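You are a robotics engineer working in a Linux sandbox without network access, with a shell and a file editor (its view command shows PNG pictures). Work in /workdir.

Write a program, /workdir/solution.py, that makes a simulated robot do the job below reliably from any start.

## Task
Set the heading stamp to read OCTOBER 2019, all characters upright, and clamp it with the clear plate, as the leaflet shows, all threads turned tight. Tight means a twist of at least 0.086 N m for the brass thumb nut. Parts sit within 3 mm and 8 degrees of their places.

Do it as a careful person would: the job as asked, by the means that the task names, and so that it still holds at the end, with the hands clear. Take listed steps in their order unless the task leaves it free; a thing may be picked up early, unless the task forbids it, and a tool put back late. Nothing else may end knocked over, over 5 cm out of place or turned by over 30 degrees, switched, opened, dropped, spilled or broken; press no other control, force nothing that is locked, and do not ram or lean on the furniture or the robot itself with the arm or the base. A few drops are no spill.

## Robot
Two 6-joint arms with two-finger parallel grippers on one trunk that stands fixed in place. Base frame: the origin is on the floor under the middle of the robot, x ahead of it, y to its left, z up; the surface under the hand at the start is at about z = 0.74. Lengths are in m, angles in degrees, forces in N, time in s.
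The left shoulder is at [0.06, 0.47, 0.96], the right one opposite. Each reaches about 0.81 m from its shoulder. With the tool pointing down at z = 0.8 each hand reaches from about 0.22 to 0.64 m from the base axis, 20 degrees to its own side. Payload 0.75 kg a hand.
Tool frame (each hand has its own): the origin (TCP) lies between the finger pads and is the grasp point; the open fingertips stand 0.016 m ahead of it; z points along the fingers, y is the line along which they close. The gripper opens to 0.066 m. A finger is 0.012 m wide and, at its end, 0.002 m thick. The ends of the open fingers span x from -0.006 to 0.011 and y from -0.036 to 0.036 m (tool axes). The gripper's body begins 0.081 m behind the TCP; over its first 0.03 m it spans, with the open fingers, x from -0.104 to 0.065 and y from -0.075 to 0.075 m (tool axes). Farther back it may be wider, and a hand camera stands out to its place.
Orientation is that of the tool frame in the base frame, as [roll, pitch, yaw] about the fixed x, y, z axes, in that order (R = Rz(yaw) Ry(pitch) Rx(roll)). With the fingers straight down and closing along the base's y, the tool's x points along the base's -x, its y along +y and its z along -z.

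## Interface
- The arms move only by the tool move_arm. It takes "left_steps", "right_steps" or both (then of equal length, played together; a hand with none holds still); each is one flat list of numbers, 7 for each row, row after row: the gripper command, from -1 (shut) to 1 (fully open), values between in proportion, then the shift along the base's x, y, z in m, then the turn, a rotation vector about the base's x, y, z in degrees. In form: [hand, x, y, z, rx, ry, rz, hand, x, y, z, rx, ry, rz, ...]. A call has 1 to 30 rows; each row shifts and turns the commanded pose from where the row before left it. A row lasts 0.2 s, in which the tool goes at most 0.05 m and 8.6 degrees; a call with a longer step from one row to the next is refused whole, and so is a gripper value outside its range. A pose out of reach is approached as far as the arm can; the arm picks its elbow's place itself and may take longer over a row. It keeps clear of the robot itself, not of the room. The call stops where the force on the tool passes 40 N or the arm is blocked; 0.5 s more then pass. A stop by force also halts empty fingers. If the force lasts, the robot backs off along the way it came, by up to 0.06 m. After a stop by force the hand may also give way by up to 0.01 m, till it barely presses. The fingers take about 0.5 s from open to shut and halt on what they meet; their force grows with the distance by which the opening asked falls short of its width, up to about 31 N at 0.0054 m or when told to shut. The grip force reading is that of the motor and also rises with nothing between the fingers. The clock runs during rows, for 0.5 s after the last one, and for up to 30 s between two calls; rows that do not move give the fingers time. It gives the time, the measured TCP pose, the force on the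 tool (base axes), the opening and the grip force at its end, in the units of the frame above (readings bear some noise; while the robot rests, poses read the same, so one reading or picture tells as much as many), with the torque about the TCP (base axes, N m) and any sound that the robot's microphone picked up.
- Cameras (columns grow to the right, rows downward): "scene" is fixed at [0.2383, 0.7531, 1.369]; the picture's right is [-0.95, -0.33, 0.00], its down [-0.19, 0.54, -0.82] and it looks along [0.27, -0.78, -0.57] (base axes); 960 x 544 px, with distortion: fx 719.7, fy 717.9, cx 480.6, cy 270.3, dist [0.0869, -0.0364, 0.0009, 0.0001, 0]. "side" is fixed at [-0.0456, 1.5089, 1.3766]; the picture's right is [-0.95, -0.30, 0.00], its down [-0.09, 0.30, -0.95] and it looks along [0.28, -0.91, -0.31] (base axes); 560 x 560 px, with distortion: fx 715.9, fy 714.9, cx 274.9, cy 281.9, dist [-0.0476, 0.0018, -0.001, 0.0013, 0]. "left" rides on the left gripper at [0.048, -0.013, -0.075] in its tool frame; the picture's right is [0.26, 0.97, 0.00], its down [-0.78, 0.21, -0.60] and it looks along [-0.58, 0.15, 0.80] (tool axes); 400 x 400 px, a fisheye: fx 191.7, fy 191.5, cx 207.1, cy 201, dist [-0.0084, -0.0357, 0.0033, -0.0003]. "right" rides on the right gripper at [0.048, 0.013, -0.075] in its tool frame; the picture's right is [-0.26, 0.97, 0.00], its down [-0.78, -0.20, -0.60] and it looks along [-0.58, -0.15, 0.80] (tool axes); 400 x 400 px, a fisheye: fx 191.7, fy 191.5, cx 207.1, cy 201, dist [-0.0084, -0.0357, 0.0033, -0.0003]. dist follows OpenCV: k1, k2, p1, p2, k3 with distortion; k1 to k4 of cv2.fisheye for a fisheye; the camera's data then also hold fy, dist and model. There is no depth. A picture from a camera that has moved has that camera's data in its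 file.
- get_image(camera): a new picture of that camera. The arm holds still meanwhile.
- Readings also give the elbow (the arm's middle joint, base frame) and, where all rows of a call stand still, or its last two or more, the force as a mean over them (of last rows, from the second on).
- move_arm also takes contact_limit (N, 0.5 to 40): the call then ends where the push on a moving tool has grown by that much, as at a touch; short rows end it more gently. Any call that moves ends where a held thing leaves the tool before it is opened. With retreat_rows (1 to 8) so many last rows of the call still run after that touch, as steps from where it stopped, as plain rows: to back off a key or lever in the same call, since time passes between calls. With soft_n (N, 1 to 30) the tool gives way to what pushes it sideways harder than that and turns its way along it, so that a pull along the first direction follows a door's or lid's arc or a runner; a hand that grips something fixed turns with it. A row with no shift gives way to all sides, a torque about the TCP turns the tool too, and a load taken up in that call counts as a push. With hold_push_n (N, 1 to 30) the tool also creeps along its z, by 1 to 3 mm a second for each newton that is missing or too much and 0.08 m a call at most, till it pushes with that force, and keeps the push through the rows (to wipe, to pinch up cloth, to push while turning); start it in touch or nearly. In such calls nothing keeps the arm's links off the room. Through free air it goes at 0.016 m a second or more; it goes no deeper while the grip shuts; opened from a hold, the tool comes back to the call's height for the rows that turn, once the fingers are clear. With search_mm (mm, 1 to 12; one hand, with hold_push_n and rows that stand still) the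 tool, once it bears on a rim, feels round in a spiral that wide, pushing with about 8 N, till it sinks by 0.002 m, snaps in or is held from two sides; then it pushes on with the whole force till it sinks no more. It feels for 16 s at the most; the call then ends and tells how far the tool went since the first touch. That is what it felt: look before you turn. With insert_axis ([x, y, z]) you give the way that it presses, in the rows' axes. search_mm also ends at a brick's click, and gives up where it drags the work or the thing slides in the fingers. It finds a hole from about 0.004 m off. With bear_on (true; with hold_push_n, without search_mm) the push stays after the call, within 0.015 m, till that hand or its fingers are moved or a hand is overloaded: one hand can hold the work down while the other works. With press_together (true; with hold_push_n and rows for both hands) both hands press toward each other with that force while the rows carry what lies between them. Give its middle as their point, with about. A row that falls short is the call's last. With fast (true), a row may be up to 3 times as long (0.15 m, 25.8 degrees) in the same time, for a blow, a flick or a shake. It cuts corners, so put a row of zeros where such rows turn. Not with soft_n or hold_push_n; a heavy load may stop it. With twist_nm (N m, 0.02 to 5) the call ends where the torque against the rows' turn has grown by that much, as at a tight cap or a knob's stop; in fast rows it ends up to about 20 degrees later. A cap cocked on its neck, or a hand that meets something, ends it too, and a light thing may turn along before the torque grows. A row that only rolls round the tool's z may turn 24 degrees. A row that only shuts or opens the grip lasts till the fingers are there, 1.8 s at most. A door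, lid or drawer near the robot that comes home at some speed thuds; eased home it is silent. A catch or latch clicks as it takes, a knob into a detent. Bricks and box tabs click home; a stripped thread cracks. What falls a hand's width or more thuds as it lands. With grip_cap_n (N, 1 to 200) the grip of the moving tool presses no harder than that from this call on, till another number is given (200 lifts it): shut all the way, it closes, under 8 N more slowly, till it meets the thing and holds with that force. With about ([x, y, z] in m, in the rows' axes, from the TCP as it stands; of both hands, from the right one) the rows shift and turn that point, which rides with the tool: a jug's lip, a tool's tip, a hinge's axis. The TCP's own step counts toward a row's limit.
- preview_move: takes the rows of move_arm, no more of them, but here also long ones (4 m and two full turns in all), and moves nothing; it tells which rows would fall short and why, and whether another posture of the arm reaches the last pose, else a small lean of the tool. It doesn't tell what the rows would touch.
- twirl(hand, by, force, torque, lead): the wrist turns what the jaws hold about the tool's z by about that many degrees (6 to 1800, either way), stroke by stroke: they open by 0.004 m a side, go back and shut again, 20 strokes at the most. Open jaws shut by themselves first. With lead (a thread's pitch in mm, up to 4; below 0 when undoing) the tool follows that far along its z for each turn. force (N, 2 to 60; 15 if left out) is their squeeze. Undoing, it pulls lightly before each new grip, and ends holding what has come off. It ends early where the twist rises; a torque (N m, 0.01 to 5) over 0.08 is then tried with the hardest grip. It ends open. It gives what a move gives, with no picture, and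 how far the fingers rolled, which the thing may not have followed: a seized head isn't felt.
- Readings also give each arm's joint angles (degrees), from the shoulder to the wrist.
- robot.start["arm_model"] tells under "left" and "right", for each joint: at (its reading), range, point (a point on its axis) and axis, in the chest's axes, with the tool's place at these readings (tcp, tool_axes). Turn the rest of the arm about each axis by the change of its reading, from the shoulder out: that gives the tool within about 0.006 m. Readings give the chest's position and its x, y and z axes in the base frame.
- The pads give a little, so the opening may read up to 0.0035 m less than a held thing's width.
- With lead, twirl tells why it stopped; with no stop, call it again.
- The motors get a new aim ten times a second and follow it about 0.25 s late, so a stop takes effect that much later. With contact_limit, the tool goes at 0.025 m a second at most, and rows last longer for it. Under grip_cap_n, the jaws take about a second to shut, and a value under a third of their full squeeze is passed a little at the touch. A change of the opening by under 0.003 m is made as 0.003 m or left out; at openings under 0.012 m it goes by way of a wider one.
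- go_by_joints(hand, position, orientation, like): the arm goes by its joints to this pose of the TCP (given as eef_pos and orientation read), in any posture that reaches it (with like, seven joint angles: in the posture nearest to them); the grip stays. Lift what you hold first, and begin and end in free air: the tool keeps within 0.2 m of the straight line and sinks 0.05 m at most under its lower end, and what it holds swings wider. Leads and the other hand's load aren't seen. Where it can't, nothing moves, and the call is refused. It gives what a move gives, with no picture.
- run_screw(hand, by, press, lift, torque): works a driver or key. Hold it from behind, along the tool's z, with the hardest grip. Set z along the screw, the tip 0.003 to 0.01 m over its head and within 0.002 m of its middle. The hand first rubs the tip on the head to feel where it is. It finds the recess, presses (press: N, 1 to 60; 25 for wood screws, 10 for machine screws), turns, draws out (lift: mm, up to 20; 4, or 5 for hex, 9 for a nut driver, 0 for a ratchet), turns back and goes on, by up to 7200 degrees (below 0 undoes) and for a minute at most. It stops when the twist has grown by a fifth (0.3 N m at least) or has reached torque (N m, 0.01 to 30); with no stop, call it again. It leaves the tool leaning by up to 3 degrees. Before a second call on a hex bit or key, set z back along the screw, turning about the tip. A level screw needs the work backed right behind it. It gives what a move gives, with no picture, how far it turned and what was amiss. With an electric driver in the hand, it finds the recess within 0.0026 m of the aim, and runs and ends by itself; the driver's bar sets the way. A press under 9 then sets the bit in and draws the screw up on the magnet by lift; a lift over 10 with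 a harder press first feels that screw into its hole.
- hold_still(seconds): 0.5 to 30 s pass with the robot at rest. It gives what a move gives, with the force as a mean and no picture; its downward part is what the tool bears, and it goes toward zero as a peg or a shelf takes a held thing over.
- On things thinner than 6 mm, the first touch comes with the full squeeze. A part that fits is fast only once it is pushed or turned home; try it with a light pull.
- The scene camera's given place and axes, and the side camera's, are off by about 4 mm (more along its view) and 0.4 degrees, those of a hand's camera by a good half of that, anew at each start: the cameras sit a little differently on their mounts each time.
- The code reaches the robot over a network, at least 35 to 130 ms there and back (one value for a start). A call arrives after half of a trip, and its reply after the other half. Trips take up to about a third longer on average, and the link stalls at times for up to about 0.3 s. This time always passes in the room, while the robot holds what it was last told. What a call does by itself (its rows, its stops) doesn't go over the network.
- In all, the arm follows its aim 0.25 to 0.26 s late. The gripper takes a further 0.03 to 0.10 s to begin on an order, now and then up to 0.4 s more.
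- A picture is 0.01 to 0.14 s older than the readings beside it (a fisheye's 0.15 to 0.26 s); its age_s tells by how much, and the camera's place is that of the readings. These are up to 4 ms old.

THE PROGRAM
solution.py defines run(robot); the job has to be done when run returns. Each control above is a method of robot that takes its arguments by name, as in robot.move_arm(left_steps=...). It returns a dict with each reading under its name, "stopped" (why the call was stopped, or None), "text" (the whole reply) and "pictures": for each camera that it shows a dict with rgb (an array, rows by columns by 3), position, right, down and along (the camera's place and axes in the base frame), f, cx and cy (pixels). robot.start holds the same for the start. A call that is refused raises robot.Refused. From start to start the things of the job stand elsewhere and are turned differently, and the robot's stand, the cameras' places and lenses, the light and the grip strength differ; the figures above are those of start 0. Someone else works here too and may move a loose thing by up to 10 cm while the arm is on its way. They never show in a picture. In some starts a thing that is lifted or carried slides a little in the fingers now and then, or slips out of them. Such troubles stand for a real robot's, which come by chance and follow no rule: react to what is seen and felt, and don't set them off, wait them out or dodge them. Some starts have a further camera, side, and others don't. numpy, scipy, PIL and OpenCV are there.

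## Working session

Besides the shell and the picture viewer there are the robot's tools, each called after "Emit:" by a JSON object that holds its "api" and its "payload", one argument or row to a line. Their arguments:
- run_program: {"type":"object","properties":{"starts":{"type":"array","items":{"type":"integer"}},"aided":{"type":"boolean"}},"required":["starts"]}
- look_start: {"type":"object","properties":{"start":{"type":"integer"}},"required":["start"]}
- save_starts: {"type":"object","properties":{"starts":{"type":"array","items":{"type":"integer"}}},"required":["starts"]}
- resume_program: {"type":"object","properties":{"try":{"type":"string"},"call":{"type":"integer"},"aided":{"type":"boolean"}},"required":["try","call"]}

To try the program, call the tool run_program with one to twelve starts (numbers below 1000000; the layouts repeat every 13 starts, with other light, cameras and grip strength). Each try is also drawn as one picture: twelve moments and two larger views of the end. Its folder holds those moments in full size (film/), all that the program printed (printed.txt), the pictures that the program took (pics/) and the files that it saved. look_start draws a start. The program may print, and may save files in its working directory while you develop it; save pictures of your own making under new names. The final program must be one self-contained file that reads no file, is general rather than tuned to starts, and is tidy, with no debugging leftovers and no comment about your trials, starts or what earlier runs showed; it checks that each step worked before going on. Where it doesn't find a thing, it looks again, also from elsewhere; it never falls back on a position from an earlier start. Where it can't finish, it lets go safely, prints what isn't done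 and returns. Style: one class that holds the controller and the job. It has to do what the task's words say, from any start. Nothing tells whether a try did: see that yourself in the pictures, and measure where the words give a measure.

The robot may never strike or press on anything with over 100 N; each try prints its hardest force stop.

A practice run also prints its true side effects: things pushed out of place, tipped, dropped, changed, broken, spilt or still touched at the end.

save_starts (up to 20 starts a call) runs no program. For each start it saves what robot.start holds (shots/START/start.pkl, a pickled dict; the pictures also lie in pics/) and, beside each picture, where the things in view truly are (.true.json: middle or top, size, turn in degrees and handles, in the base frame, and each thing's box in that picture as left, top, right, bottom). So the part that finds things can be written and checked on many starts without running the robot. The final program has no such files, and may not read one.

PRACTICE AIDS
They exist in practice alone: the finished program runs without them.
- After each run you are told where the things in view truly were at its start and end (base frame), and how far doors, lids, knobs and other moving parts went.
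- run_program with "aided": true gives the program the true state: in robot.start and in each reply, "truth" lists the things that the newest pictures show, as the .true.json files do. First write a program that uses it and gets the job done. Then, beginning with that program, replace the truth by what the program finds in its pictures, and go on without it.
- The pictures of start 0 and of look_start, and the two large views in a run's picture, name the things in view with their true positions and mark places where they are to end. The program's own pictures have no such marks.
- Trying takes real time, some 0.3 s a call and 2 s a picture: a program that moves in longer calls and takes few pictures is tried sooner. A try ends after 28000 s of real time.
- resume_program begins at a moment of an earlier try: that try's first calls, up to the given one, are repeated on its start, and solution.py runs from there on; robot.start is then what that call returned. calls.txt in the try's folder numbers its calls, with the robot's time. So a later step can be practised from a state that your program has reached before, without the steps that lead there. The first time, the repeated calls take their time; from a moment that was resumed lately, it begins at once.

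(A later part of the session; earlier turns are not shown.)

```bash
cd /workdir && cat src/a_base.py src/b_sight.py
```

```text
"""Sets the heading stamp to OCTOBER 2019 and clamps it with the clear plate."""
import collections
import contextlib
import functools
import itertools
from types import SimpleNamespace

import cv2
import numpy as np
from scipy import ndimage
from scipy.spatial.transform import Rotation

deg = np.radians
UP = np.array([0.0, 0.0, 1.0])
HANDS = ("left", "right")

# The arms (m, rad).
UPPER_ARM = np.array([0.05955, 0.0, 0.3])
FOREARM, WRIST_TO_TCP = 0.3, 0.1997
FLANGE = np.array([[0.0, 0, 1], [0, 1, 0], [-1, 0, 0]])
JOINT_LOW = deg([-100, -100, -85, -100, 12, -170])
JOINT_HIGH = deg([100, 69.3, 85, 100, 120, 170])
WRIST_REACH = 0.592  # farther out, the elbow's friction reads as a large force
SLIDING_LEAD = deg([0.03, 0.68, 0.42, 0.12, 0.15, 0.10])  # how far a joint trails its aim
STICKING_LEAD = deg([0.45, 1.25, 0.95, 0.60, 0.70, 0.55])
USUAL_SAG, MOST_SAG = deg([0, -1.1, -0.5, 0, 0.1, 0]), deg([3, 4, 7, 3, 5, 3])  # aim less reading, at rest
FULL_OPENING = 0.066
TIP_X, TIP_Z = 0.0037, 0.016  # the middle of a finger's end in the tool's axes
TABLE = 0.74
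NEAR_EDGE = 0.195  # nothing is set down nearer to the robot


# ---------------------------------------------------------------- geometry

def spin(vector):
    return Rotation.from_rotvec(vector).as_matrix()


def spin_of(matrix):
    return Rotation.from_matrix(matrix).as_rotvec()


def about(axis, angle):
    """Rotation about the x (0), y (1) or z (2) axis."""
    i, j = (axis + 1) % 3, (axis + 2) % 3
    matrix = np.eye(3)
    matrix[i, i] = matrix[j, j] = np.cos(angle)
    matrix[j, i] = np.sin(angle)
    matrix[i, j] = -matrix[j, i]
    return matrix


def pose(position, rotation=None):
    matrix = np.eye(4)
    matrix[:3, 3] = position
    if rotation is not None:
        matrix[:3, :3] = rotation
    return matrix


def nudge(six):
    """The pose of a shift and a rotation vector."""
    return pose(six[:3], spin(six[3:]))


def standing(xy, yaw=0.0, z=TABLE):
    return pose([xy[0], xy[1], z], about(2, yaw))


def inverse(matrix):
    return pose(-matrix[:3, :3].T @ matrix[:3, 3], matrix[:3, :3].T)


def apply(matrix, points):
    return np.asarray(points, float) @ matrix[:3, :3].T + matrix[:3, 3]


def shifted(matrix, shift):
    return pose(matrix[:3, 3] + shift, matrix[:3, :3])


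def yaw_of(matrix):
    return np.arctan2(matrix[1, 0] - matrix[0, 1], matrix[0, 0] + matrix[1, 1])


def wrap(angle, period=2 * np.pi):
    return (angle + period / 2) % period - period / 2


def bearing(vector):
    return np.arctan2(vector[1], vector[0])


def norm(vector):
    return np.linalg.norm(vector, axis=-1)


def unit(vector):
    return vector / (norm(vector)[..., None] + 1e-12)


def pointing(heading, lean=0.0):
    """Fingers down, leaning toward the heading; the hand camera is on the side away from it."""
    return about(2, heading) @ about(1, -lean) @ np.diag([-1.0, 1, -1])


def forward(shoulder, q):
    """The tool's pose at these joint angles."""
    upper = about(2, q[0]) @ about(1, q[1])
    fore = upper @ about(1, q[2])
    hand = fore @ about(0, q[3]) @ about(1, q[4]) @ about(0, q[5])
    tcp = shoulder + upper @ UPPER_ARM + fore[:, 0] * FOREARM + hand[:, 0] * WRIST_TO_TCP
    return pose(tcp, hand @ FLANGE)


def backward(shoulder, tool):
    """The joint angles for a tool pose (elbow up), and the wrist's distance from the shoulder."""
    wrist = tool[:3, 3] - tool[:3, 2] * WRIST_TO_TCP - shoulder
    out, distance, upper = np.hypot(*wrist[:2]), norm(wrist), norm(UPPER_ARM)
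    cosine = (upper ** 2 + distance ** 2 - FOREARM ** 2) / (2 * upper * distance)
    rise = np.arctan2(wrist[2], out) + np.arccos(np.clip(cosine, -1, 1))
    fall = np.arctan2(upper * np.sin(rise) - wrist[2], out - upper * np.cos(rise))
    q0, q1 = bearing(wrist), np.arctan2(UPPER_ARM[2], UPPER_ARM[0]) - rise
    m = (about(2, q0) @ about(1, fall)).T @ tool[:3, :3] @ FLANGE.T
    q = [q0, q1, fall - q1, np.arctan2(m[1, 0], -m[2, 0]), np.arccos(np.clip(m[0, 0], -1, 1)),
         np.arctan2(m[0, 1], m[0, 2])]
    return np.array(q), distance


# ---------------------------------------------------------------- cameras

def make_view(picture):
    axes = np.array([picture["right"], picture["down"], picture["along"]], float).T
    return SimpleNamespace(
        rgb=np.asarray(picture["rgb"], np.float32)[..., :3],
        pose=pose(picture["position"], Rotation.from_matrix(axes).as_matrix()),
        focal=np.array([picture["f"], picture.get("fy", picture["f"])]),
        centre=np.array([picture["cx"], picture["cy"]]),
        dist=np.r_[picture.get("dist", []), np.zeros(5)][:5],
        fisheye=picture.get("model") == "fisheye",
        clear=np.ones(np.shape(picture["rgb"])[:2], np.uint8))


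def project(view, points):
    """The pixels at which points, given in the camera's axes, show."""
    x, y, z = np.moveaxis(np.asarray(points), -1, 0)
    k = view.dist
    if view.fisheye:
        radius = np.hypot(x, y) + 1e-12
        angle = np.minimum(np.arctan2(radius, z), 1.5)
        a2 = angle * angle
        scale = angle * (1 + a2 * (k[0] + a2 * (k[1] + a2 * (k[2] + a2 * k[3])))) / radius
        x, y = x * scale, y * scale
    else:
        x, y = x / np.maximum(z, 1e-3), y / np.maximum(z, 1e-3)
        r2 = np.minimum(x * x + y * y, 1.6)
        scale = 1 + r2 * (k[0] + r2 * (k[1] + r2 * k[4]))
        x, y = (x * scale + 2 * k[2] * x * y + k[3] * (r2 + 2 * x * x),
                y * scale + 2 * k[3] * x * y + k[2] * (r2 + 2 * y * y))
    return np.stack([x, y], -1) * view.focal + view.centre


def on_level(camera, directions, z):
    """Where rays from a camera meet the level z."""
    directions = directions @ camera[:3, :3].T
    return camera[:3, 3] + directions * ((z - camera[2, 3]) / np.minimum(directions[..., 2], -1e-3))[..., None]


def sample(image, pixels, mode=cv2.INTER_LINEAR):
    """Image values at a list or a grid of pixels."""
    grid = np.asarray(pixels, np.float32)
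    if grid.ndim == 2:
        return cv2.remap(image, grid[None], None, mode)[0]
    return cv2.remap(image, grid, None, mode)



# ---------------------------------------------------------------- colours

def flat_grid(half_x, half_y, step):
    """Points of a plane, laid out as a picture with x to the right and y up."""
    xs, ys = (np.arange(-round(half / step), round(half / step) + 1) * step for half in (half_x, half_y))
    x, y = np.meshgrid(xs, -ys)
    return np.stack([x, y, 0 * x], -1)


def tints(rgb):
    """Redness and blueness against green, which light and shade leave much alone."""
    logs = np.log(np.maximum(rgb, 0) + 6)
    return np.stack([logs[..., 0] - logs[..., 1], logs[..., 2] - logs[..., 1]], -1)


def is_teal(rgb):
    return (rgb[..., 1] - rgb[..., 0]) / (rgb[..., 1] + rgb[..., 0] + 12) > 0.08


def blur(image, sigma):
    return cv2.GaussianBlur(np.asarray(image, np.float32), (0, 0), sigma)


def peaks(score, least, apart):
    """Rows and columns of local maxima, the best first."""
    top = (score == ndimage.maximum_filter(score, apart)) & (score > least)
    return sorted(zip(*np.nonzero(top)), key=lambda cell: -score[cell])


# ---------------------------------------------------------------- labels

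def oval(x, y, wide, high, start=0, end=360):
    return [(x + wide * np.cos(a), y + high * np.sin(a)) for a in deg(np.linspace(start, end, 17))]


GLYPHS = {  # middle lines of the strokes, in mm
    "O": [oval(0, 0.3, 3.4, 4.1)],
    "C": [oval(0.2, 0.3, 3.2, 4.1, 35, 325)],
    "T": [[(-3.2, 4.3), (3.2, 4.3)], [(0, 4.2), (0, -3.8)]],
    "B": [oval(0.4, 2.4, 2, 1.9, 90, -90) + [(-2.4, 0.5)],
          oval(0.9, -1.7, 1.9, 2, 90, -90) + [(-2.5, -3.7), (-2.5, 4.3), (0.5, 4.3)]],
    "E": [[(2.8, 4.3), (-2.3, 4.3), (-2.3, -3.6), (3, -3.6)], [(-2.2, 0.4), (2.4, 0.4)]],
    "R": [[(-2.4, -3.8), (-2.4, 4.3)] + oval(0.7, 2.1, 2.1, 2.2, 90, -90) + [(-2.4, 0)], [(0.7, 0), (2.7, -3.9)]],
    "N": [[(-2.6, -3.8), (-2.3, 4.6), (2.5, -4), (2.7, 4.5)]],
    "V": [[(-3, 4.4), (0, -4.1), (3, 4.4)]],
    "M": [[(-3, -3.8), (-2.5, 4.8), (0, -3.5), (2.5, 4.8), (3, -3.8)]],
    "2": [oval(0, 2.3, 2.2, 2, 170, -45) + [(-1.7, -2.3), (-2.4, -3.7), (2.4, -3.7)]],
    "0": [oval(0, 0.4, 2, 4.2)],
    "1": [[(-1.3, 3.2), (0.3, 4.5), (0.2, -3.7)], [(-1.5, -3.7), (1.9, -3.7)]],
    "9": [oval(0, 2, 2.2, 2.4), oval(-0.2, 0.1, 2.5, 3.8, 30, -135), [(-3.5, -6.2), (3.5, -6.2)]],
    "8": [oval(0, 2.5, 2.1, 2), oval(0, -1.6, 2.3, 2.2)],
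    "3": [oval(-0.2, 2.5, 2.1, 1.9, 165, -95), oval(-0.1, -1.6, 2.3, 2.1, 90, -165)],
}
LABEL_GRID = flat_grid(0.009, 0.009, 0.0005)
LABEL_RIM = np.abs(LABEL_GRID).max(-1)


@functools.lru_cache(None)
def label_picture(glyph, softness):
    """Paper and ink of a label on LABEL_GRID, blurred by so many tenths of a mm."""
    fine = flat_grid(0.012, 0.012, 0.0001)
    ink = np.zeros(fine.shape[:2], np.uint8)
    for stroke in GLYPHS[glyph]:
        underline = stroke[0][1] < -5
        cv2.polylines(ink, [np.int32(np.array(stroke) * [80, -80] + 960)], False, 1, 6 if underline else 12, shift=3)
    paper = np.abs(fine).max(-1) < 0.00745
    return tuple(blur(layer, softness)[30:211:5, 30:211:5] for layer in (paper, ink))


def likeness(a, b):
    return float(unit(a - a.mean()) @ unit(b - b.mean()))


def softness_at(view, point):
    return int(np.clip(0.9e4 * norm(point) / view.focal[0], 4, 16))


def fit_label(view, glyph, label):
    """Refines a label's pose in the camera's axes; a change of size counts as one of distance."""
    paper, ink = label_picture(glyph, softness_at(view, label[:3, 3]))
    basis = np.stack([np.ones(paper.size), paper.ravel(), ink.ravel()], 1)
    inner, label = LABEL_RIM.ravel() < 0.0066, label.copy()
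    x, y = LABEL_GRID[..., 0].ravel(), LABEL_GRID[..., 1].ravel()
    for _ in range(8):
        rgb = sample(view.rgb, project(view, apply(label, LABEL_GRID)), cv2.INTER_CUBIC).reshape(-1, 3)
        seen = np.where(inner, 1.0, 0.6)
        gains = np.linalg.lstsq(basis * seen[:, None], rgb[:, 2] * seen, rcond=None)[0]
        model = basis @ gains
        down, right = (slope.ravel() / 0.0005 for slope in np.gradient(model.reshape(paper.shape)))
        slopes = np.stack([right, -down, -down * x - right * y, right * x - down * y], 1)
        step = np.linalg.lstsq(np.c_[slopes, basis] * seen[:, None], (model - rgb[:, 2]) * seen, rcond=None)[0]
        step = np.clip(step[:4], -np.array([0.001, 0.001, 0.1, 0.05]), [0.001, 0.001, 0.1, 0.05])
        label = label @ pose([step[0], step[1], 0], about(2, step[2]))
        label[:3, 3] /= 1 + step[3]
        if norm(step[:2]) < 2e-5 and norm(step[2:]) < 0.003:
            break
    return SimpleNamespace(glyph=glyph, pose=label, whole=likeness(rgb[:, 2], model),
                           score=likeness(rgb[inner].sum(1), -ink.ravel()[inner]))


def read_label(view, guess, glyphs=tuple(GLYPHS)):
    """Readings of the label near a pose in the camera's axes, the likeliest first."""
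    softness = softness_at(view, guess[:3, 3])
    paper, ink = label_picture("O", softness)
    plain = paper - blur(ink, 5)
    grid, found = flat_grid(0.014, 0.014, 0.0005), []
    for angle in deg(np.arange(0, 90, 7.5)):
        turned = guess @ pose([0, 0, 0], about(2, angle))
        blue = sample(view.rgb, project(view, apply(turned, grid)))[..., 2]
        _, best, _, (column, row) = cv2.minMaxLoc(cv2.matchTemplate(blue, plain, cv2.TM_CCOEFF_NORMED))
        found.append((best, turned @ pose(grid[row + 18, column + 18])))
    square = max(found, key=lambda item: item[0])[1]
    grid, found = flat_grid(0.008, 0.008, 0.0005), []
    for quarter in range(4):
        turned = square @ pose([0, 0, 0], about(2, quarter * np.pi / 2))
        grey = -sample(view.rgb, project(view, apply(turned, grid))).sum(-1)
        for glyph in glyphs:
            match = cv2.matchTemplate(grey, label_picture(glyph, softness)[1][6:-6, 6:-6], cv2.TM_CCOEFF_NORMED)
            _, best, _, (column, row) = cv2.minMaxLoc(match)
            found.append((best, glyph, turned @ pose(grid[row + 12, column + 12])))
    found.sort(key=lambda item: -item[0])
    readings = [fit_label(view, glyph, start) for best, glyph, start in found[:7] if best > max(0.5, found[0][0] - 0.2)]
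    return sorted(readings, key=lambda reading: -reading.score)


# ---------------------------------------------------------------- outlines

def rectangle(x, y, half_x, half_y, z, margin, step=0.003):
    """Points along the sides of a rectangle, each with its outward direction."""
    marks = []
    for axis, (along, across) in enumerate(((half_x, half_y), (half_y, half_x))):
        for t, side in itertools.product(np.linspace(margin - along, along - margin, int(2 * along / step)), (-1, 1)):
            point, out = np.roll([t, side * across], axis), np.roll([0, side], axis)
            marks.append([x + point[0], y + point[1], z, *out, 0, -out[1], out[0], 0])
    return np.array(marks, float)


def find_edges(view, place, marks, reach, strength):
    """Looks across each mark (point, outward, along) for the edge that strength(inside, outside) rates best."""
    points = apply(place, marks[:, :3])
    at = project(view, points)
    out, along = (project(view, points + 1e-4 * marks[:, k:k + 3] @ place[:3, :3].T) - at for k in (3, 6))
    along = unit(along)
    across = along[:, ::-1] * [1, -1]
    across *= np.where((across * out).sum(1) < 0, -1, 1)[:, None]
    offsets = np.arange(-reach - 2, reach + 2.01, 0.25)
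    line = at[:, None] + across[:, None] * offsets[:, None]
    profile = sum(sample(view.rgb, line + k * along[:, None], cv2.INTER_CUBIC) for k in (-1, 0, 1)) / 3
    rating = strength(profile[:, 2:-14], profile[:, 14:-2], profile[:, 10:-6] - profile[:, 6:-10])
    rows, best = np.arange(len(at)), np.clip(rating.argmax(1), 1, rating.shape[1] - 2)
    before, top, after = (rating[rows, best + k] for k in (-1, 0, 1))
    good = (top >= np.maximum(before, after)) & (np.minimum(before, after) > 0) & (top > 1)
    good &= sample(view.clear, line[:, ::8], cv2.INTER_NEAREST).all(1)
    offset = offsets[best + 8] + np.clip(0.125 * (before - after) / (before - 2 * top + after - 1e-6), -0.2, 0.2)
    return at + across * offset[:, None], across, good


def fit_outline(view, place, marks, strength, spread, reaches=(4, 2.5, 1.5)):
    """Refines a thing's pose in the camera's axes on its edges.

    spread tells how far each of its three shifts and three turns may be off at first.
    """
    six, spread = np.zeros(6), np.asarray(spread, float)
    for reach in reaches:
        edges, across, good = find_edges(view, place @ nudge(six), marks, reach, strength)

        def misses(change):
            return ((project(view, apply(place @ nudge(change), marks[:, :3])) - edges) * across).sum(1)

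        for scale in (reach / 2, reach / 4, reach / 5, reach / 5):
            miss = misses(six)
            slopes = np.stack([(misses(six + 1e-5 * axis) - miss) / 1e-5 for axis in np.eye(6)], 1)
            weights = good / (1 + (miss / scale) ** 2)
            firmness = slopes.T @ (slopes * weights[:, None]) + np.diag(spread ** -2)
            six = six - np.linalg.solve(firmness, slopes.T @ (weights * miss) + six / spread ** 2)
    hits = good & (np.abs(misses(six)) < np.maximum(0.7, 0.0005 * view.focal[0] / norm(apply(place, marks[:, :3]))))
    shown = sample(view.clear, edges, cv2.INTER_NEAREST) > 0
    return SimpleNamespace(pose=place @ nudge(six), hits=int(hits.sum()), score=hits.sum() / (shown.sum() + 3),
                           firmness=firmness)


FRAME_HEIGHT, PITCH, ROW = 0.018, 0.02044, 0.0179
POCKETS = np.array([((k - 3) * PITCH, ROW, 0) for k in range(7)] + [((k - 1.5) * PITCH, -ROW, 0) for k in range(4)])
FRAME_RIM = rectangle(0, 0, 0.098, 0.0329, FRAME_HEIGHT, 0.009, 0.004)
MOUTHS = [rectangle(x, y, 0.0088, 0.0088, FRAME_HEIGHT, 0.003, 0.004) * [1, 1, 1, -1, -1, 1, 1, 1, 1] for x, y, _ in POCKETS]
FRAME_MARKS = np.vstack([FRAME_RIM] + MOUTHS + [FRAME_RIM[FRAME_RIM[:, 3] != 0]] * 2)  # the ends count threefold
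LOOK_ALIKES = ([pose([k * PITCH, 0, 0]) for k in (-2, -1, 1, 2)]
               + [pose([k * PITCH, 0, 0], about(2, np.pi)) for k in (-1.5, -0.5, 0, 0.5, 1.5)])


def teal_edge(inside, outside, change):
    return norm(change) / 8 * is_teal(inside) * ((change[..., 1] < 0) | (change[..., 0] > change[..., 1] + 5))


def finger_marks():
    """The outlines of the open fingers' ends as the hand camera sees them, in the tool's axes."""
    marks = []
    for side in (-1, 1):
        front, back = (np.array([TIP_X + x, side * FULL_OPENING / 2, TIP_Z]) for x in (0.0051, -0.0051))
        for start, along, out, steps in (
                (front, (0.21, 0.41 * side, -1), (1, side / 2, 0), np.arange(3, 35, 2)),
                (back, (-0.33, 0.08 * side, -1), (0, -side, 0), np.arange(4, 45, 3)),
                (front, (-1, 0, 0), (0, -side, 1), np.arange(2, 9))):
            marks += [np.r_[start + np.array(along) * step / 1000, out, along] for step in steps]
    return np.array(marks)


def dark_edge(inside, outside, change):
    return change.sum(-1) / 30 * (inside.max(-1) < 0.7 * outside.max(-1))


def hide(view, corners, margin=2):
    """Marks what a convex body, given by corners in the camera's axes, covers of the view."""
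    shares = np.linspace(0, 1, 7)[:, None, None, None]
    points = corners[:, None] * shares + corners[None] * (1 - shares)
    hull = np.int32(np.round(cv2.convexHull(np.float32(project(view, points.reshape(-1, 3))))))
    cv2.fillConvexPoly(view.clear, hull, 0)
    cv2.polylines(view.clear, [hull], True, 0, 2 * margin - 1)


def hide_hand(view, mount, width):
    """Marks the fingers, the gripper's body and the fisheye's dark corners."""
    rows, columns = np.indices(view.clear.shape)
    view.clear &= np.hypot(columns - view.centre[0], rows - view.centre[1]) < 1.0 * view.focal[0] + 5
    view.clear &= rows < view.centre[1] + 0.7 * view.focal[1]
    for side in (-1, 1):
        corners = np.array([[0.0094, 0, 0.016], [-0.001, 0, 0.016], [0.019, 0.018, -0.028], [-0.025, 0.004, -0.055],
                            [0.02, 0.04, -0.05], [-0.03, 0.04, -0.06]]) * [1, side, 1] + [0, side * width / 2, 0]
        hide(view, apply(inverse(mount), corners))
```

```bash
cd /workdir && cat src/c_find.py
```

```text
# ---------------------------------------------------------------- finding things

PEG_HALF, PEG_HEIGHT, RUBBER = 0.008, 0.033, 0.003
NUT_RADIUS, NUT_HEIGHT = 0.009, 0.014
KNOB_RADIUS, KNOB_HEIGHT, SHEET = 0.008, 0.026, 0.006
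STUD_X, STUD_HEIGHT, LEDGE, RACK_HEIGHT, RACK_FLOOR = 0.085, 0.05, 0.002, 0.018, 0.008
RACK_SIZES = np.array([(0.088, 0.063), (0.064, 0.043)])  # half their lengths and widths
BODIES = {  # boxes in each thing's own axes: at the middle of its top, for the frame of its foot
    "peg": [((-PEG_HALF, -PEG_HALF, -PEG_HEIGHT), (PEG_HALF, PEG_HALF, 0))],
    "nut": [((-NUT_RADIUS, -NUT_RADIUS, -NUT_HEIGHT), (NUT_RADIUS, NUT_RADIUS, 0))],
    "plate": [((-KNOB_RADIUS, -KNOB_RADIUS, -KNOB_HEIGHT), (KNOB_RADIUS, KNOB_RADIUS, 0)),
              ((-0.095, -0.028, -KNOB_HEIGHT), (0.095, 0.028, SHEET - KNOB_HEIGHT))],
    "frame": [((-0.098, -0.033, 0), (0.098, 0.033, FRAME_HEIGHT))]
    + [((x - 0.003, -0.003, 0), (x + 0.003, 0.003, STUD_HEIGHT)) for x in (-STUD_X, STUD_X)],
}


class Thing(SimpleNamespace):
    __eq__, __hash__ = object.__eq__, object.__hash__


def make_thing(kind, place, boxes=None, **more):
    return Thing(kind=kind, pose=place, boxes=np.array(boxes or BODIES[kind], float),
                 **{"glyph": None, "sure": True, "sightings": [], "distance": 1.0, "shot": None, **more})


def corners_of(box):
    return np.array(list(itertools.product(*np.transpose(box))))


def distance_to(thing, points):
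    """How far points are from a thing; below zero inside it."""
    local = apply(inverse(thing.pose), points)[..., None, :]
    gaps = np.maximum(thing.boxes[:, 0] - local, local - thing.boxes[:, 1])
    return (norm(np.maximum(gaps, 0)) + np.minimum(gaps.max(-1), 0)).min(-1)


def middle_of(thing):
    return apply(thing.pose, thing.boxes[0].mean(0))


def is_lying(thing):
    return bool(thing.pose[2, 2] < 0.5)


def from_above(view, camera, z, step=0.001, distance=0.27):
    """The picture laid onto the level z: its points, colours, and where it shows them well."""
    points = flat_grid(0.22, 0.22, step) + [camera[0, 3], camera[1, 3], z]
    local = apply(inverse(camera), points)
    pixels = project(view, local)
    shown = (sample(view.clear, pixels, cv2.INTER_NEAREST) > 0) & (local[..., 2] > 0)
    shown &= norm(local) < min(distance, (camera[2, 3] - z) / 0.6)
    return points, sample(view.rgb, pixels), shown


def stands_out(values, shown, inner, outer):
    """By how much a spot of the inner size exceeds its surround, sizes in cells."""
    weights = shown.astype(np.float32)
    sums = [[cv2.boxFilter(np.float32(layer), -1, (size, size), normalize=False) for size in (inner, inner + 4, outer)]
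            for layer in (values * weights, weights)]
    (spot, near, far), (spot_area, near_area, far_area) = sums
    return (spot / inner ** 2 - (far - near) / (far_area - near_area + 1)) * (spot_area > 0.95 * inner ** 2)


def find_labels(view, camera):
    """Readings of all labels on standing pegs, with poses in the camera's axes."""
    points, rgb, shown = from_above(view, camera, TABLE + PEG_HEIGHT + 0.003)
    paper = cv2.morphologyEx(np.log(rgb[..., 2] + 6), cv2.MORPH_CLOSE, np.ones((5, 5)))
    found = []
    for cell in peaks(stands_out(paper, shown, 11, 27), 0.15, 15)[:30]:
        readings = read_label(view, inverse(camera) @ pose(points[cell]))
        if readings and readings[0].score > 0.75 and readings[0].whole > 0.75:
            place = readings[0].pose[:3, 3]
            if abs(apply(camera, place)[2] - points[cell][2]) < 0.02 and all(
                    norm(other[0].pose[:3, 3] - place) > 0.01 for other in found):
                found.append(readings)
    return found


def blob_rectangles(mask, points, least_area):
    """The pose and half sizes of the smallest rectangle round each large patch, its long side along x."""
    patches, count = ndimage.label(mask)
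    cell, found = abs(points[0, 1, 0] - points[0, 0, 0]), []
    for patch in range(1, count + 1):
        inside = points[patches == patch]
        if len(inside) * cell ** 2 > least_area:
            middle, sizes, angle = cv2.minAreaRect(np.float32(inside[:, :2]))
            found.append((standing(middle, deg(angle + 90 * (sizes[0] < sizes[1]))), np.sort(sizes)[::-1] / 2))
    return found


def tidied(mask, fill, trim):
    mask = cv2.morphologyEx(np.uint8(mask), cv2.MORPH_CLOSE, np.ones((fill, fill)))
    return cv2.morphologyEx(mask, cv2.MORPH_OPEN, cv2.getStructuringElement(cv2.MORPH_ELLIPSE, (trim, trim))) > 0


def best_rectangle(shares, points, half):
    """The mean and the pose of the rectangle of this half size that covers most of a map."""
    grid, found = flat_grid(0.12, 0.12, abs(points[0, 1, 0] - points[0, 0, 0])), []
    for yaw in deg(np.arange(0, 180, 2)):
        inside = np.float32(np.all(np.abs(grid @ about(2, yaw))[..., :2] < half, -1))
        means = cv2.filter2D(np.float32(shares), -1, inside / inside.sum(), borderType=cv2.BORDER_CONSTANT)
        _, best, _, (column, row) = cv2.minMaxLoc(means)
        found.append((best, standing(points[row, column], yaw)))
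    return max(found, key=lambda item: item[0])


def find_furniture(sights):
    """The racks (dark wood) and the leaflet (paler than the table), from many views and their cameras."""
    points = flat_grid(0.35, 0.6, 0.003) + [0.55, -0.05, TABLE]
    votes = np.zeros((2, 2) + points.shape[:2])
    for (view, camera), (k, height) in itertools.product(sights, enumerate((RACK_HEIGHT, 0))):
        local = apply(inverse(camera), points + UP * height)
        pixels = project(view, local)
        rgb, shown = sample(view.rgb, pixels), sample(view.clear, pixels, cv2.INTER_NEAREST) * (norm(local) < 0.4)
        looks = np.dstack([tints(rgb), np.log(rgb[..., 1] + 6)])
        red, blue, light = np.moveaxis(looks - np.median(looks[(shown > 0) & (points[..., 0] < 0.66)], 0), -1, 0)
        weight = shown * ((camera[2, 3] - TABLE) / norm(local)) ** 4 * (1 if height else rgb[..., 1] < 250)
        like = (red > 0) & (red + 0.9 * blue - 0.07 * light > 0.145) if height else (blue > 0.2) & ~is_teal(rgb)
        votes[k] += [weight * like, weight]
    dark, pale = votes[:, 0] / (votes[:, 1] + 0.01)
    things = []
    for half in RACK_SIZES:
        share, place = best_rectangle(dark, points, half)
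        if share > 0.5:
            things.append(make_thing("rack", place, [((*(-half - 0.002), 0), (*(half + 0.002), RACK_HEIGHT))]))
            dark[distance_to(things[-1], points) < 0.005] = 0
    patches, count = ndimage.label(tidied(pale > 0.5, 3, 13))
    sheet = patches == 1 + np.argmax([np.sum(patches == patch + 1) for patch in range(count)] or [0])
    rows = np.nonzero(sheet.any(1))[0]
    if len(rows) > 40:
        x, y = points[rows, sheet[rows].argmax(1), :2].T
        slope = np.median((x[20:] - x[:-20]) / (y[20:] - y[:-20]))
        edge = standing([np.percentile(x - slope * (y - y.mean()), 25), y.mean()], -np.arctan(slope))
        half = max(0.24, 0.45 - np.ptp(y) / 2)
        things.append(make_thing("leaflet", edge @ pose([0, 0, 0], about(1, deg(25))), [((0, -half, 0), (0.2, half, 0.31))]))
    return things


def fit_on_table(view, camera, place, marks, strength, spread, reaches):
    """Fits a thing that rests as place says but for a shift and a turn along the table; poses in the base frame."""
    along = np.abs(place[2, :3]) < 0.5
    spreads = np.r_[np.where(along, spread[0], 0.0003), np.where(along, 0.002, spread[1])]
    fit = fit_outline(view, inverse(camera) @ place, marks, strength, spreads, reaches)
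    found = camera @ fit.pose
    fit.pose = pose([*found[:2, 3], place[2, 3]], about(2, yaw_of(found @ inverse(place))) @ place[:3, :3])
    return fit


def fit_frame(view, camera, place):
    return fit_on_table(view, camera, place, FRAME_MARKS, teal_edge, (0.01, 0.1), (5, 3, 2, 1.5))


def merit(fit):
    return fit.hits * fit.score


def best_frame_fit(view, camera, guesses):
    """The frame's best fit near the guesses or, since its pockets repeat, near a pose that looks alike."""
    best = max((fit_frame(view, camera, guess) for guess in guesses), key=merit)
    for _ in range(2):
        rival = max((fit_frame(view, camera, best.pose @ other) for other in LOOK_ALIKES), key=merit)
        if merit(rival) < 1.25 * merit(best):
            break
        best = rival
    return best


def frame_guesses(view, camera):
    """Poses of the frame that suit the teal patches, which may show only a part of it."""
    points, rgb, shown = from_above(view, camera, TABLE + FRAME_HEIGHT, 0.002, 0.33)
    return [place @ pose([end * (half[0] - 0.099), 0, 0], about(2, turn))
            for place, half in blob_rectangles(tidied(is_teal(rgb) & shown, 5, 1), points, 0.004)
            if 0.06 < half[0] < 0.112 and 0.027 < half[1] < 0.045 for turn in (0, np.pi) for end in (-1, 0, 1)]


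def cylinder(radius, height):
    ring = np.array([radius * about(2, angle)[:, 0] for angle in deg(np.arange(0, 360, 15))])
    return [np.vstack([ring, ring - UP * height]), ring]


SHAPES = {  # convex parts of even colour
    "nut": cylinder(0.0088, 0.0133),
    "plate": cylinder(0.0078, 0.0183),
    "peg": [corners_of(box) for box in (
        ((-PEG_HALF, -PEG_HALF, RUBBER - PEG_HEIGHT), (PEG_HALF, PEG_HALF, 0)),
        ((-PEG_HALF, -PEG_HALF, RUBBER - PEG_HEIGHT), (-PEG_HALF, PEG_HALF, 0)),
        ((-0.007, -0.007, -PEG_HEIGHT), (0.007, 0.007, RUBBER - PEG_HEIGHT)),
        ((-0.0075, -0.0075, 0), (0.0075, 0.0075, 0)))],
}
PLATE_RIM = rectangle(0, 0, 0.095, 0.028, SHEET - KNOB_HEIGHT, 0.008)


def paint_shape(kind, place, eye, middle, half, step):
    """One layer for each part of a thing, as the eye sees it on a level grid round a middle."""
    parts = SHAPES[kind]
    canvas = np.zeros((4 * round(half / step) + 1,) * 2, np.uint8)
    for k in sorted(range(len(parts)), key=lambda k: -norm(apply(place, parts[k].mean(0)) - eye) * (k != 1)):
        flat = on_level(pose(eye), apply(place, parts[k]) - eye, middle[2]) - middle
        cells = np.round((flat[:, :2] * [1, -1] + half) / step * 32)
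        cv2.fillConvexPoly(canvas, cv2.convexHull(np.int32(cells)), k + 1, shift=4)
    return [blur(canvas == k + 1, 0.007 * norm(middle - eye) / step)[::2, ::2] for k in range(len(parts))]


def match_shape(view, camera, kind, places, reach, step):
    """Shifts a thing along the table till its parts explain most of the picture's fine detail."""
    middle, eye = apply(places[0], SHAPES[kind][0].mean(0)), camera[:3, 3]
    half, coarse = 0.028 if kind == "peg" else 0.02, 0.004 / step
    pixels = project(view, apply(inverse(camera), flat_grid(half + reach, half + reach, step) + middle))
    shown = np.float32(sample(view.clear, pixels, cv2.INTER_NEAREST))[..., None]
    rgb = sample(view.rgb, pixels)
    looks = np.dstack([tints(rgb), np.log(rgb[..., 1] + 6)]) * [1.5, 1, 0.6] * shown
    detail = np.float32((looks - blur(looks, coarse) / (blur(shown, coarse)[..., None] + 1e-6)) * shown)
    best = SimpleNamespace(gain=-1.0)
    for place in places:
        layers = np.array([layer - blur(layer, coarse) for layer in paint_shape(kind, place, eye, middle, half, step)])
        sums = np.array([[cv2.matchTemplate(channel, layer, cv2.TM_CCORR) for channel in cv2.split(detail)]
                         for layer in layers])
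        overlap = np.einsum("ixy,jxy->ij", layers, layers) + 1e-6 / step ** 2 * np.eye(len(layers))
        colours = np.einsum("ij,jcxy->icxy", np.linalg.inv(overlap), sums)
        gains = (colours * sums).sum((0, 1))
        fine = cv2.resize(gains, None, fx=3, fy=3, interpolation=cv2.INTER_CUBIC)
        _, gain, _, cell = cv2.minMaxLoc(fine)
        if gain > best.gain:
            column, row = np.array(cell) // 3
            near = blur(np.abs(layers).sum(0) > 0.1, 1) > 0.1
            window = detail[row:row + len(near), column:column + len(near)]
            best = SimpleNamespace(
                gain=gain, score=gain / (np.sum(window[near] ** 2) + 1e-6),
                colours=colours[:, :, row, column] / [1.5, 1, 0.6],
                pose=shifted(place, [*((np.array(cell) - (len(fine) - 1) / 2) * step / 3 * [1, -1]), 0]),
                shown=shown[row:row + len(near), column:column + len(near)][near].mean())
    return best


def upright(kind, xy, yaw):
    return standing(xy, yaw, TABLE - BODIES[kind][0][0][2])


def lying(middle, heading):
    """The pose of a peg on its side whose label faces the heading."""
    return standing(middle, heading, TABLE + PEG_HALF) @ pose([0, 0, 0], about(1, np.pi / 2)) @ pose([0, 0, 0.015])


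def fit_lying(view, camera, xy):
    fit = match_shape(view, camera, "peg", [lying(xy, heading) for heading in deg(np.arange(0, 360, 10))], 0.014, 0.001)
    middle, headings = apply(fit.pose, [0, 0, -0.015]), bearing(fit.pose[:3, 2]) + deg(np.arange(-8, 9, 2))
    return match_shape(view, camera, "peg", [lying(middle, heading) for heading in headings], 0.002, 0.0005)


def fit_round(view, camera, kind, place):
    return match_shape(view, camera, kind, [match_shape(view, camera, kind, [place], 0.008, 0.001).pose], 0.002, 0.0005)


def fit_plate(view, camera, knob):
    """Turns the plate about its knob till its bluish sheet fits; gives the step of tint at its rim and the pose."""
    def step_at(yaw, gap):
        place = inverse(camera) @ knob @ pose([0, 0, 0], about(2, yaw))
        pixels = [project(view, apply(place, PLATE_RIM[:, :3] + side * gap * PLATE_RIM[:, 3:6])) for side in (-1, 1)]
        inside, outside = (tints(sample(view.rgb, at)) for at in pixels)
        shown = np.all([sample(view.clear, at, cv2.INTER_NEAREST) for at in pixels], 0)
        return np.clip((inside - outside) @ [-0.7, 1], -0.15, 0.15)[shown].sum() / (shown.sum() + 20)

    yaw = max(deg(np.arange(0, 180, 2)), key=lambda yaw: step_at(yaw, 0.003))
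    near = yaw + deg(np.arange(-3, 3.1, 0.25))
    steps = np.array([step_at(yaw, 0.0015) + step_at(yaw, 0.0025) for yaw in near]) / 2
    return steps.max(), knob @ pose([0, 0, 0], about(2, np.average(near, weights=np.exp((steps - steps.max()) / 0.004))))


def without(view, camera, things):
    """The view with these things marked as not clear."""
    view = SimpleNamespace(**{**vars(view), "clear": view.clear.copy()})
    for thing in things:
        for box in thing.boxes:
            corners = apply(inverse(camera) @ thing.pose, corners_of(box + [[-0.0025], [0.0025]]))
            if thing.kind != "leaflet" and norm(corners).min() < 0.35:
                hide(view, corners, 1)
    return view


def find_loose(view, camera, known):
    """Nuts, the plate and pegs on their sides, away from the known things."""
    view = without(view, camera, known)
    points, rgb, shown = from_above(view, camera, TABLE + 0.012)
    shown &= points[..., 0] > NEAR_EDGE - 0.02
    for thing in known:
        if thing.kind == "leaflet":
            shown &= apply(inverse(thing.pose), points)[..., 0] < -0.004
    brass, wood = stands_out(tints(rgb) @ [-0.5, -1], shown, 13, 35), stands_out(tints(rgb) @ [1, 0.15], shown, 13, 41)
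    found = []
    for cell in peaks(brass, 0.22, 21)[:3]:
        fit = fit_round(view, camera, "nut", upright("nut", points[cell], 0))
        if fit.score > 0.55 and fit.shown > 0.8:
            found.append(make_thing("nut", fit.pose))
    for cell in peaks(wood, 0.045, 31)[:5]:
        if brass[cell] > 0.3 or any(distance_to(thing, points[cell]) < 0.01 for thing in found if thing.kind != "plate"):
            continue
        knob = fit_round(view, camera, "plate", upright("plate", points[cell], 0))
        peg = fit_lying(view, camera, points[cell])
        if knob.gain > 0.55 * peg.gain:
            step, place = fit_plate(view, camera, knob.pose)
            if knob.score > 0.35 and knob.shown > 0.8 and step > 0.025:
                found.append(make_thing("plate", place))
        elif peg.score > 0.48 and peg.shown > 0.8:
            found.append(make_thing("peg", peg.pose, sure=peg.colours[2, 0] > 0.24))
    return found
```

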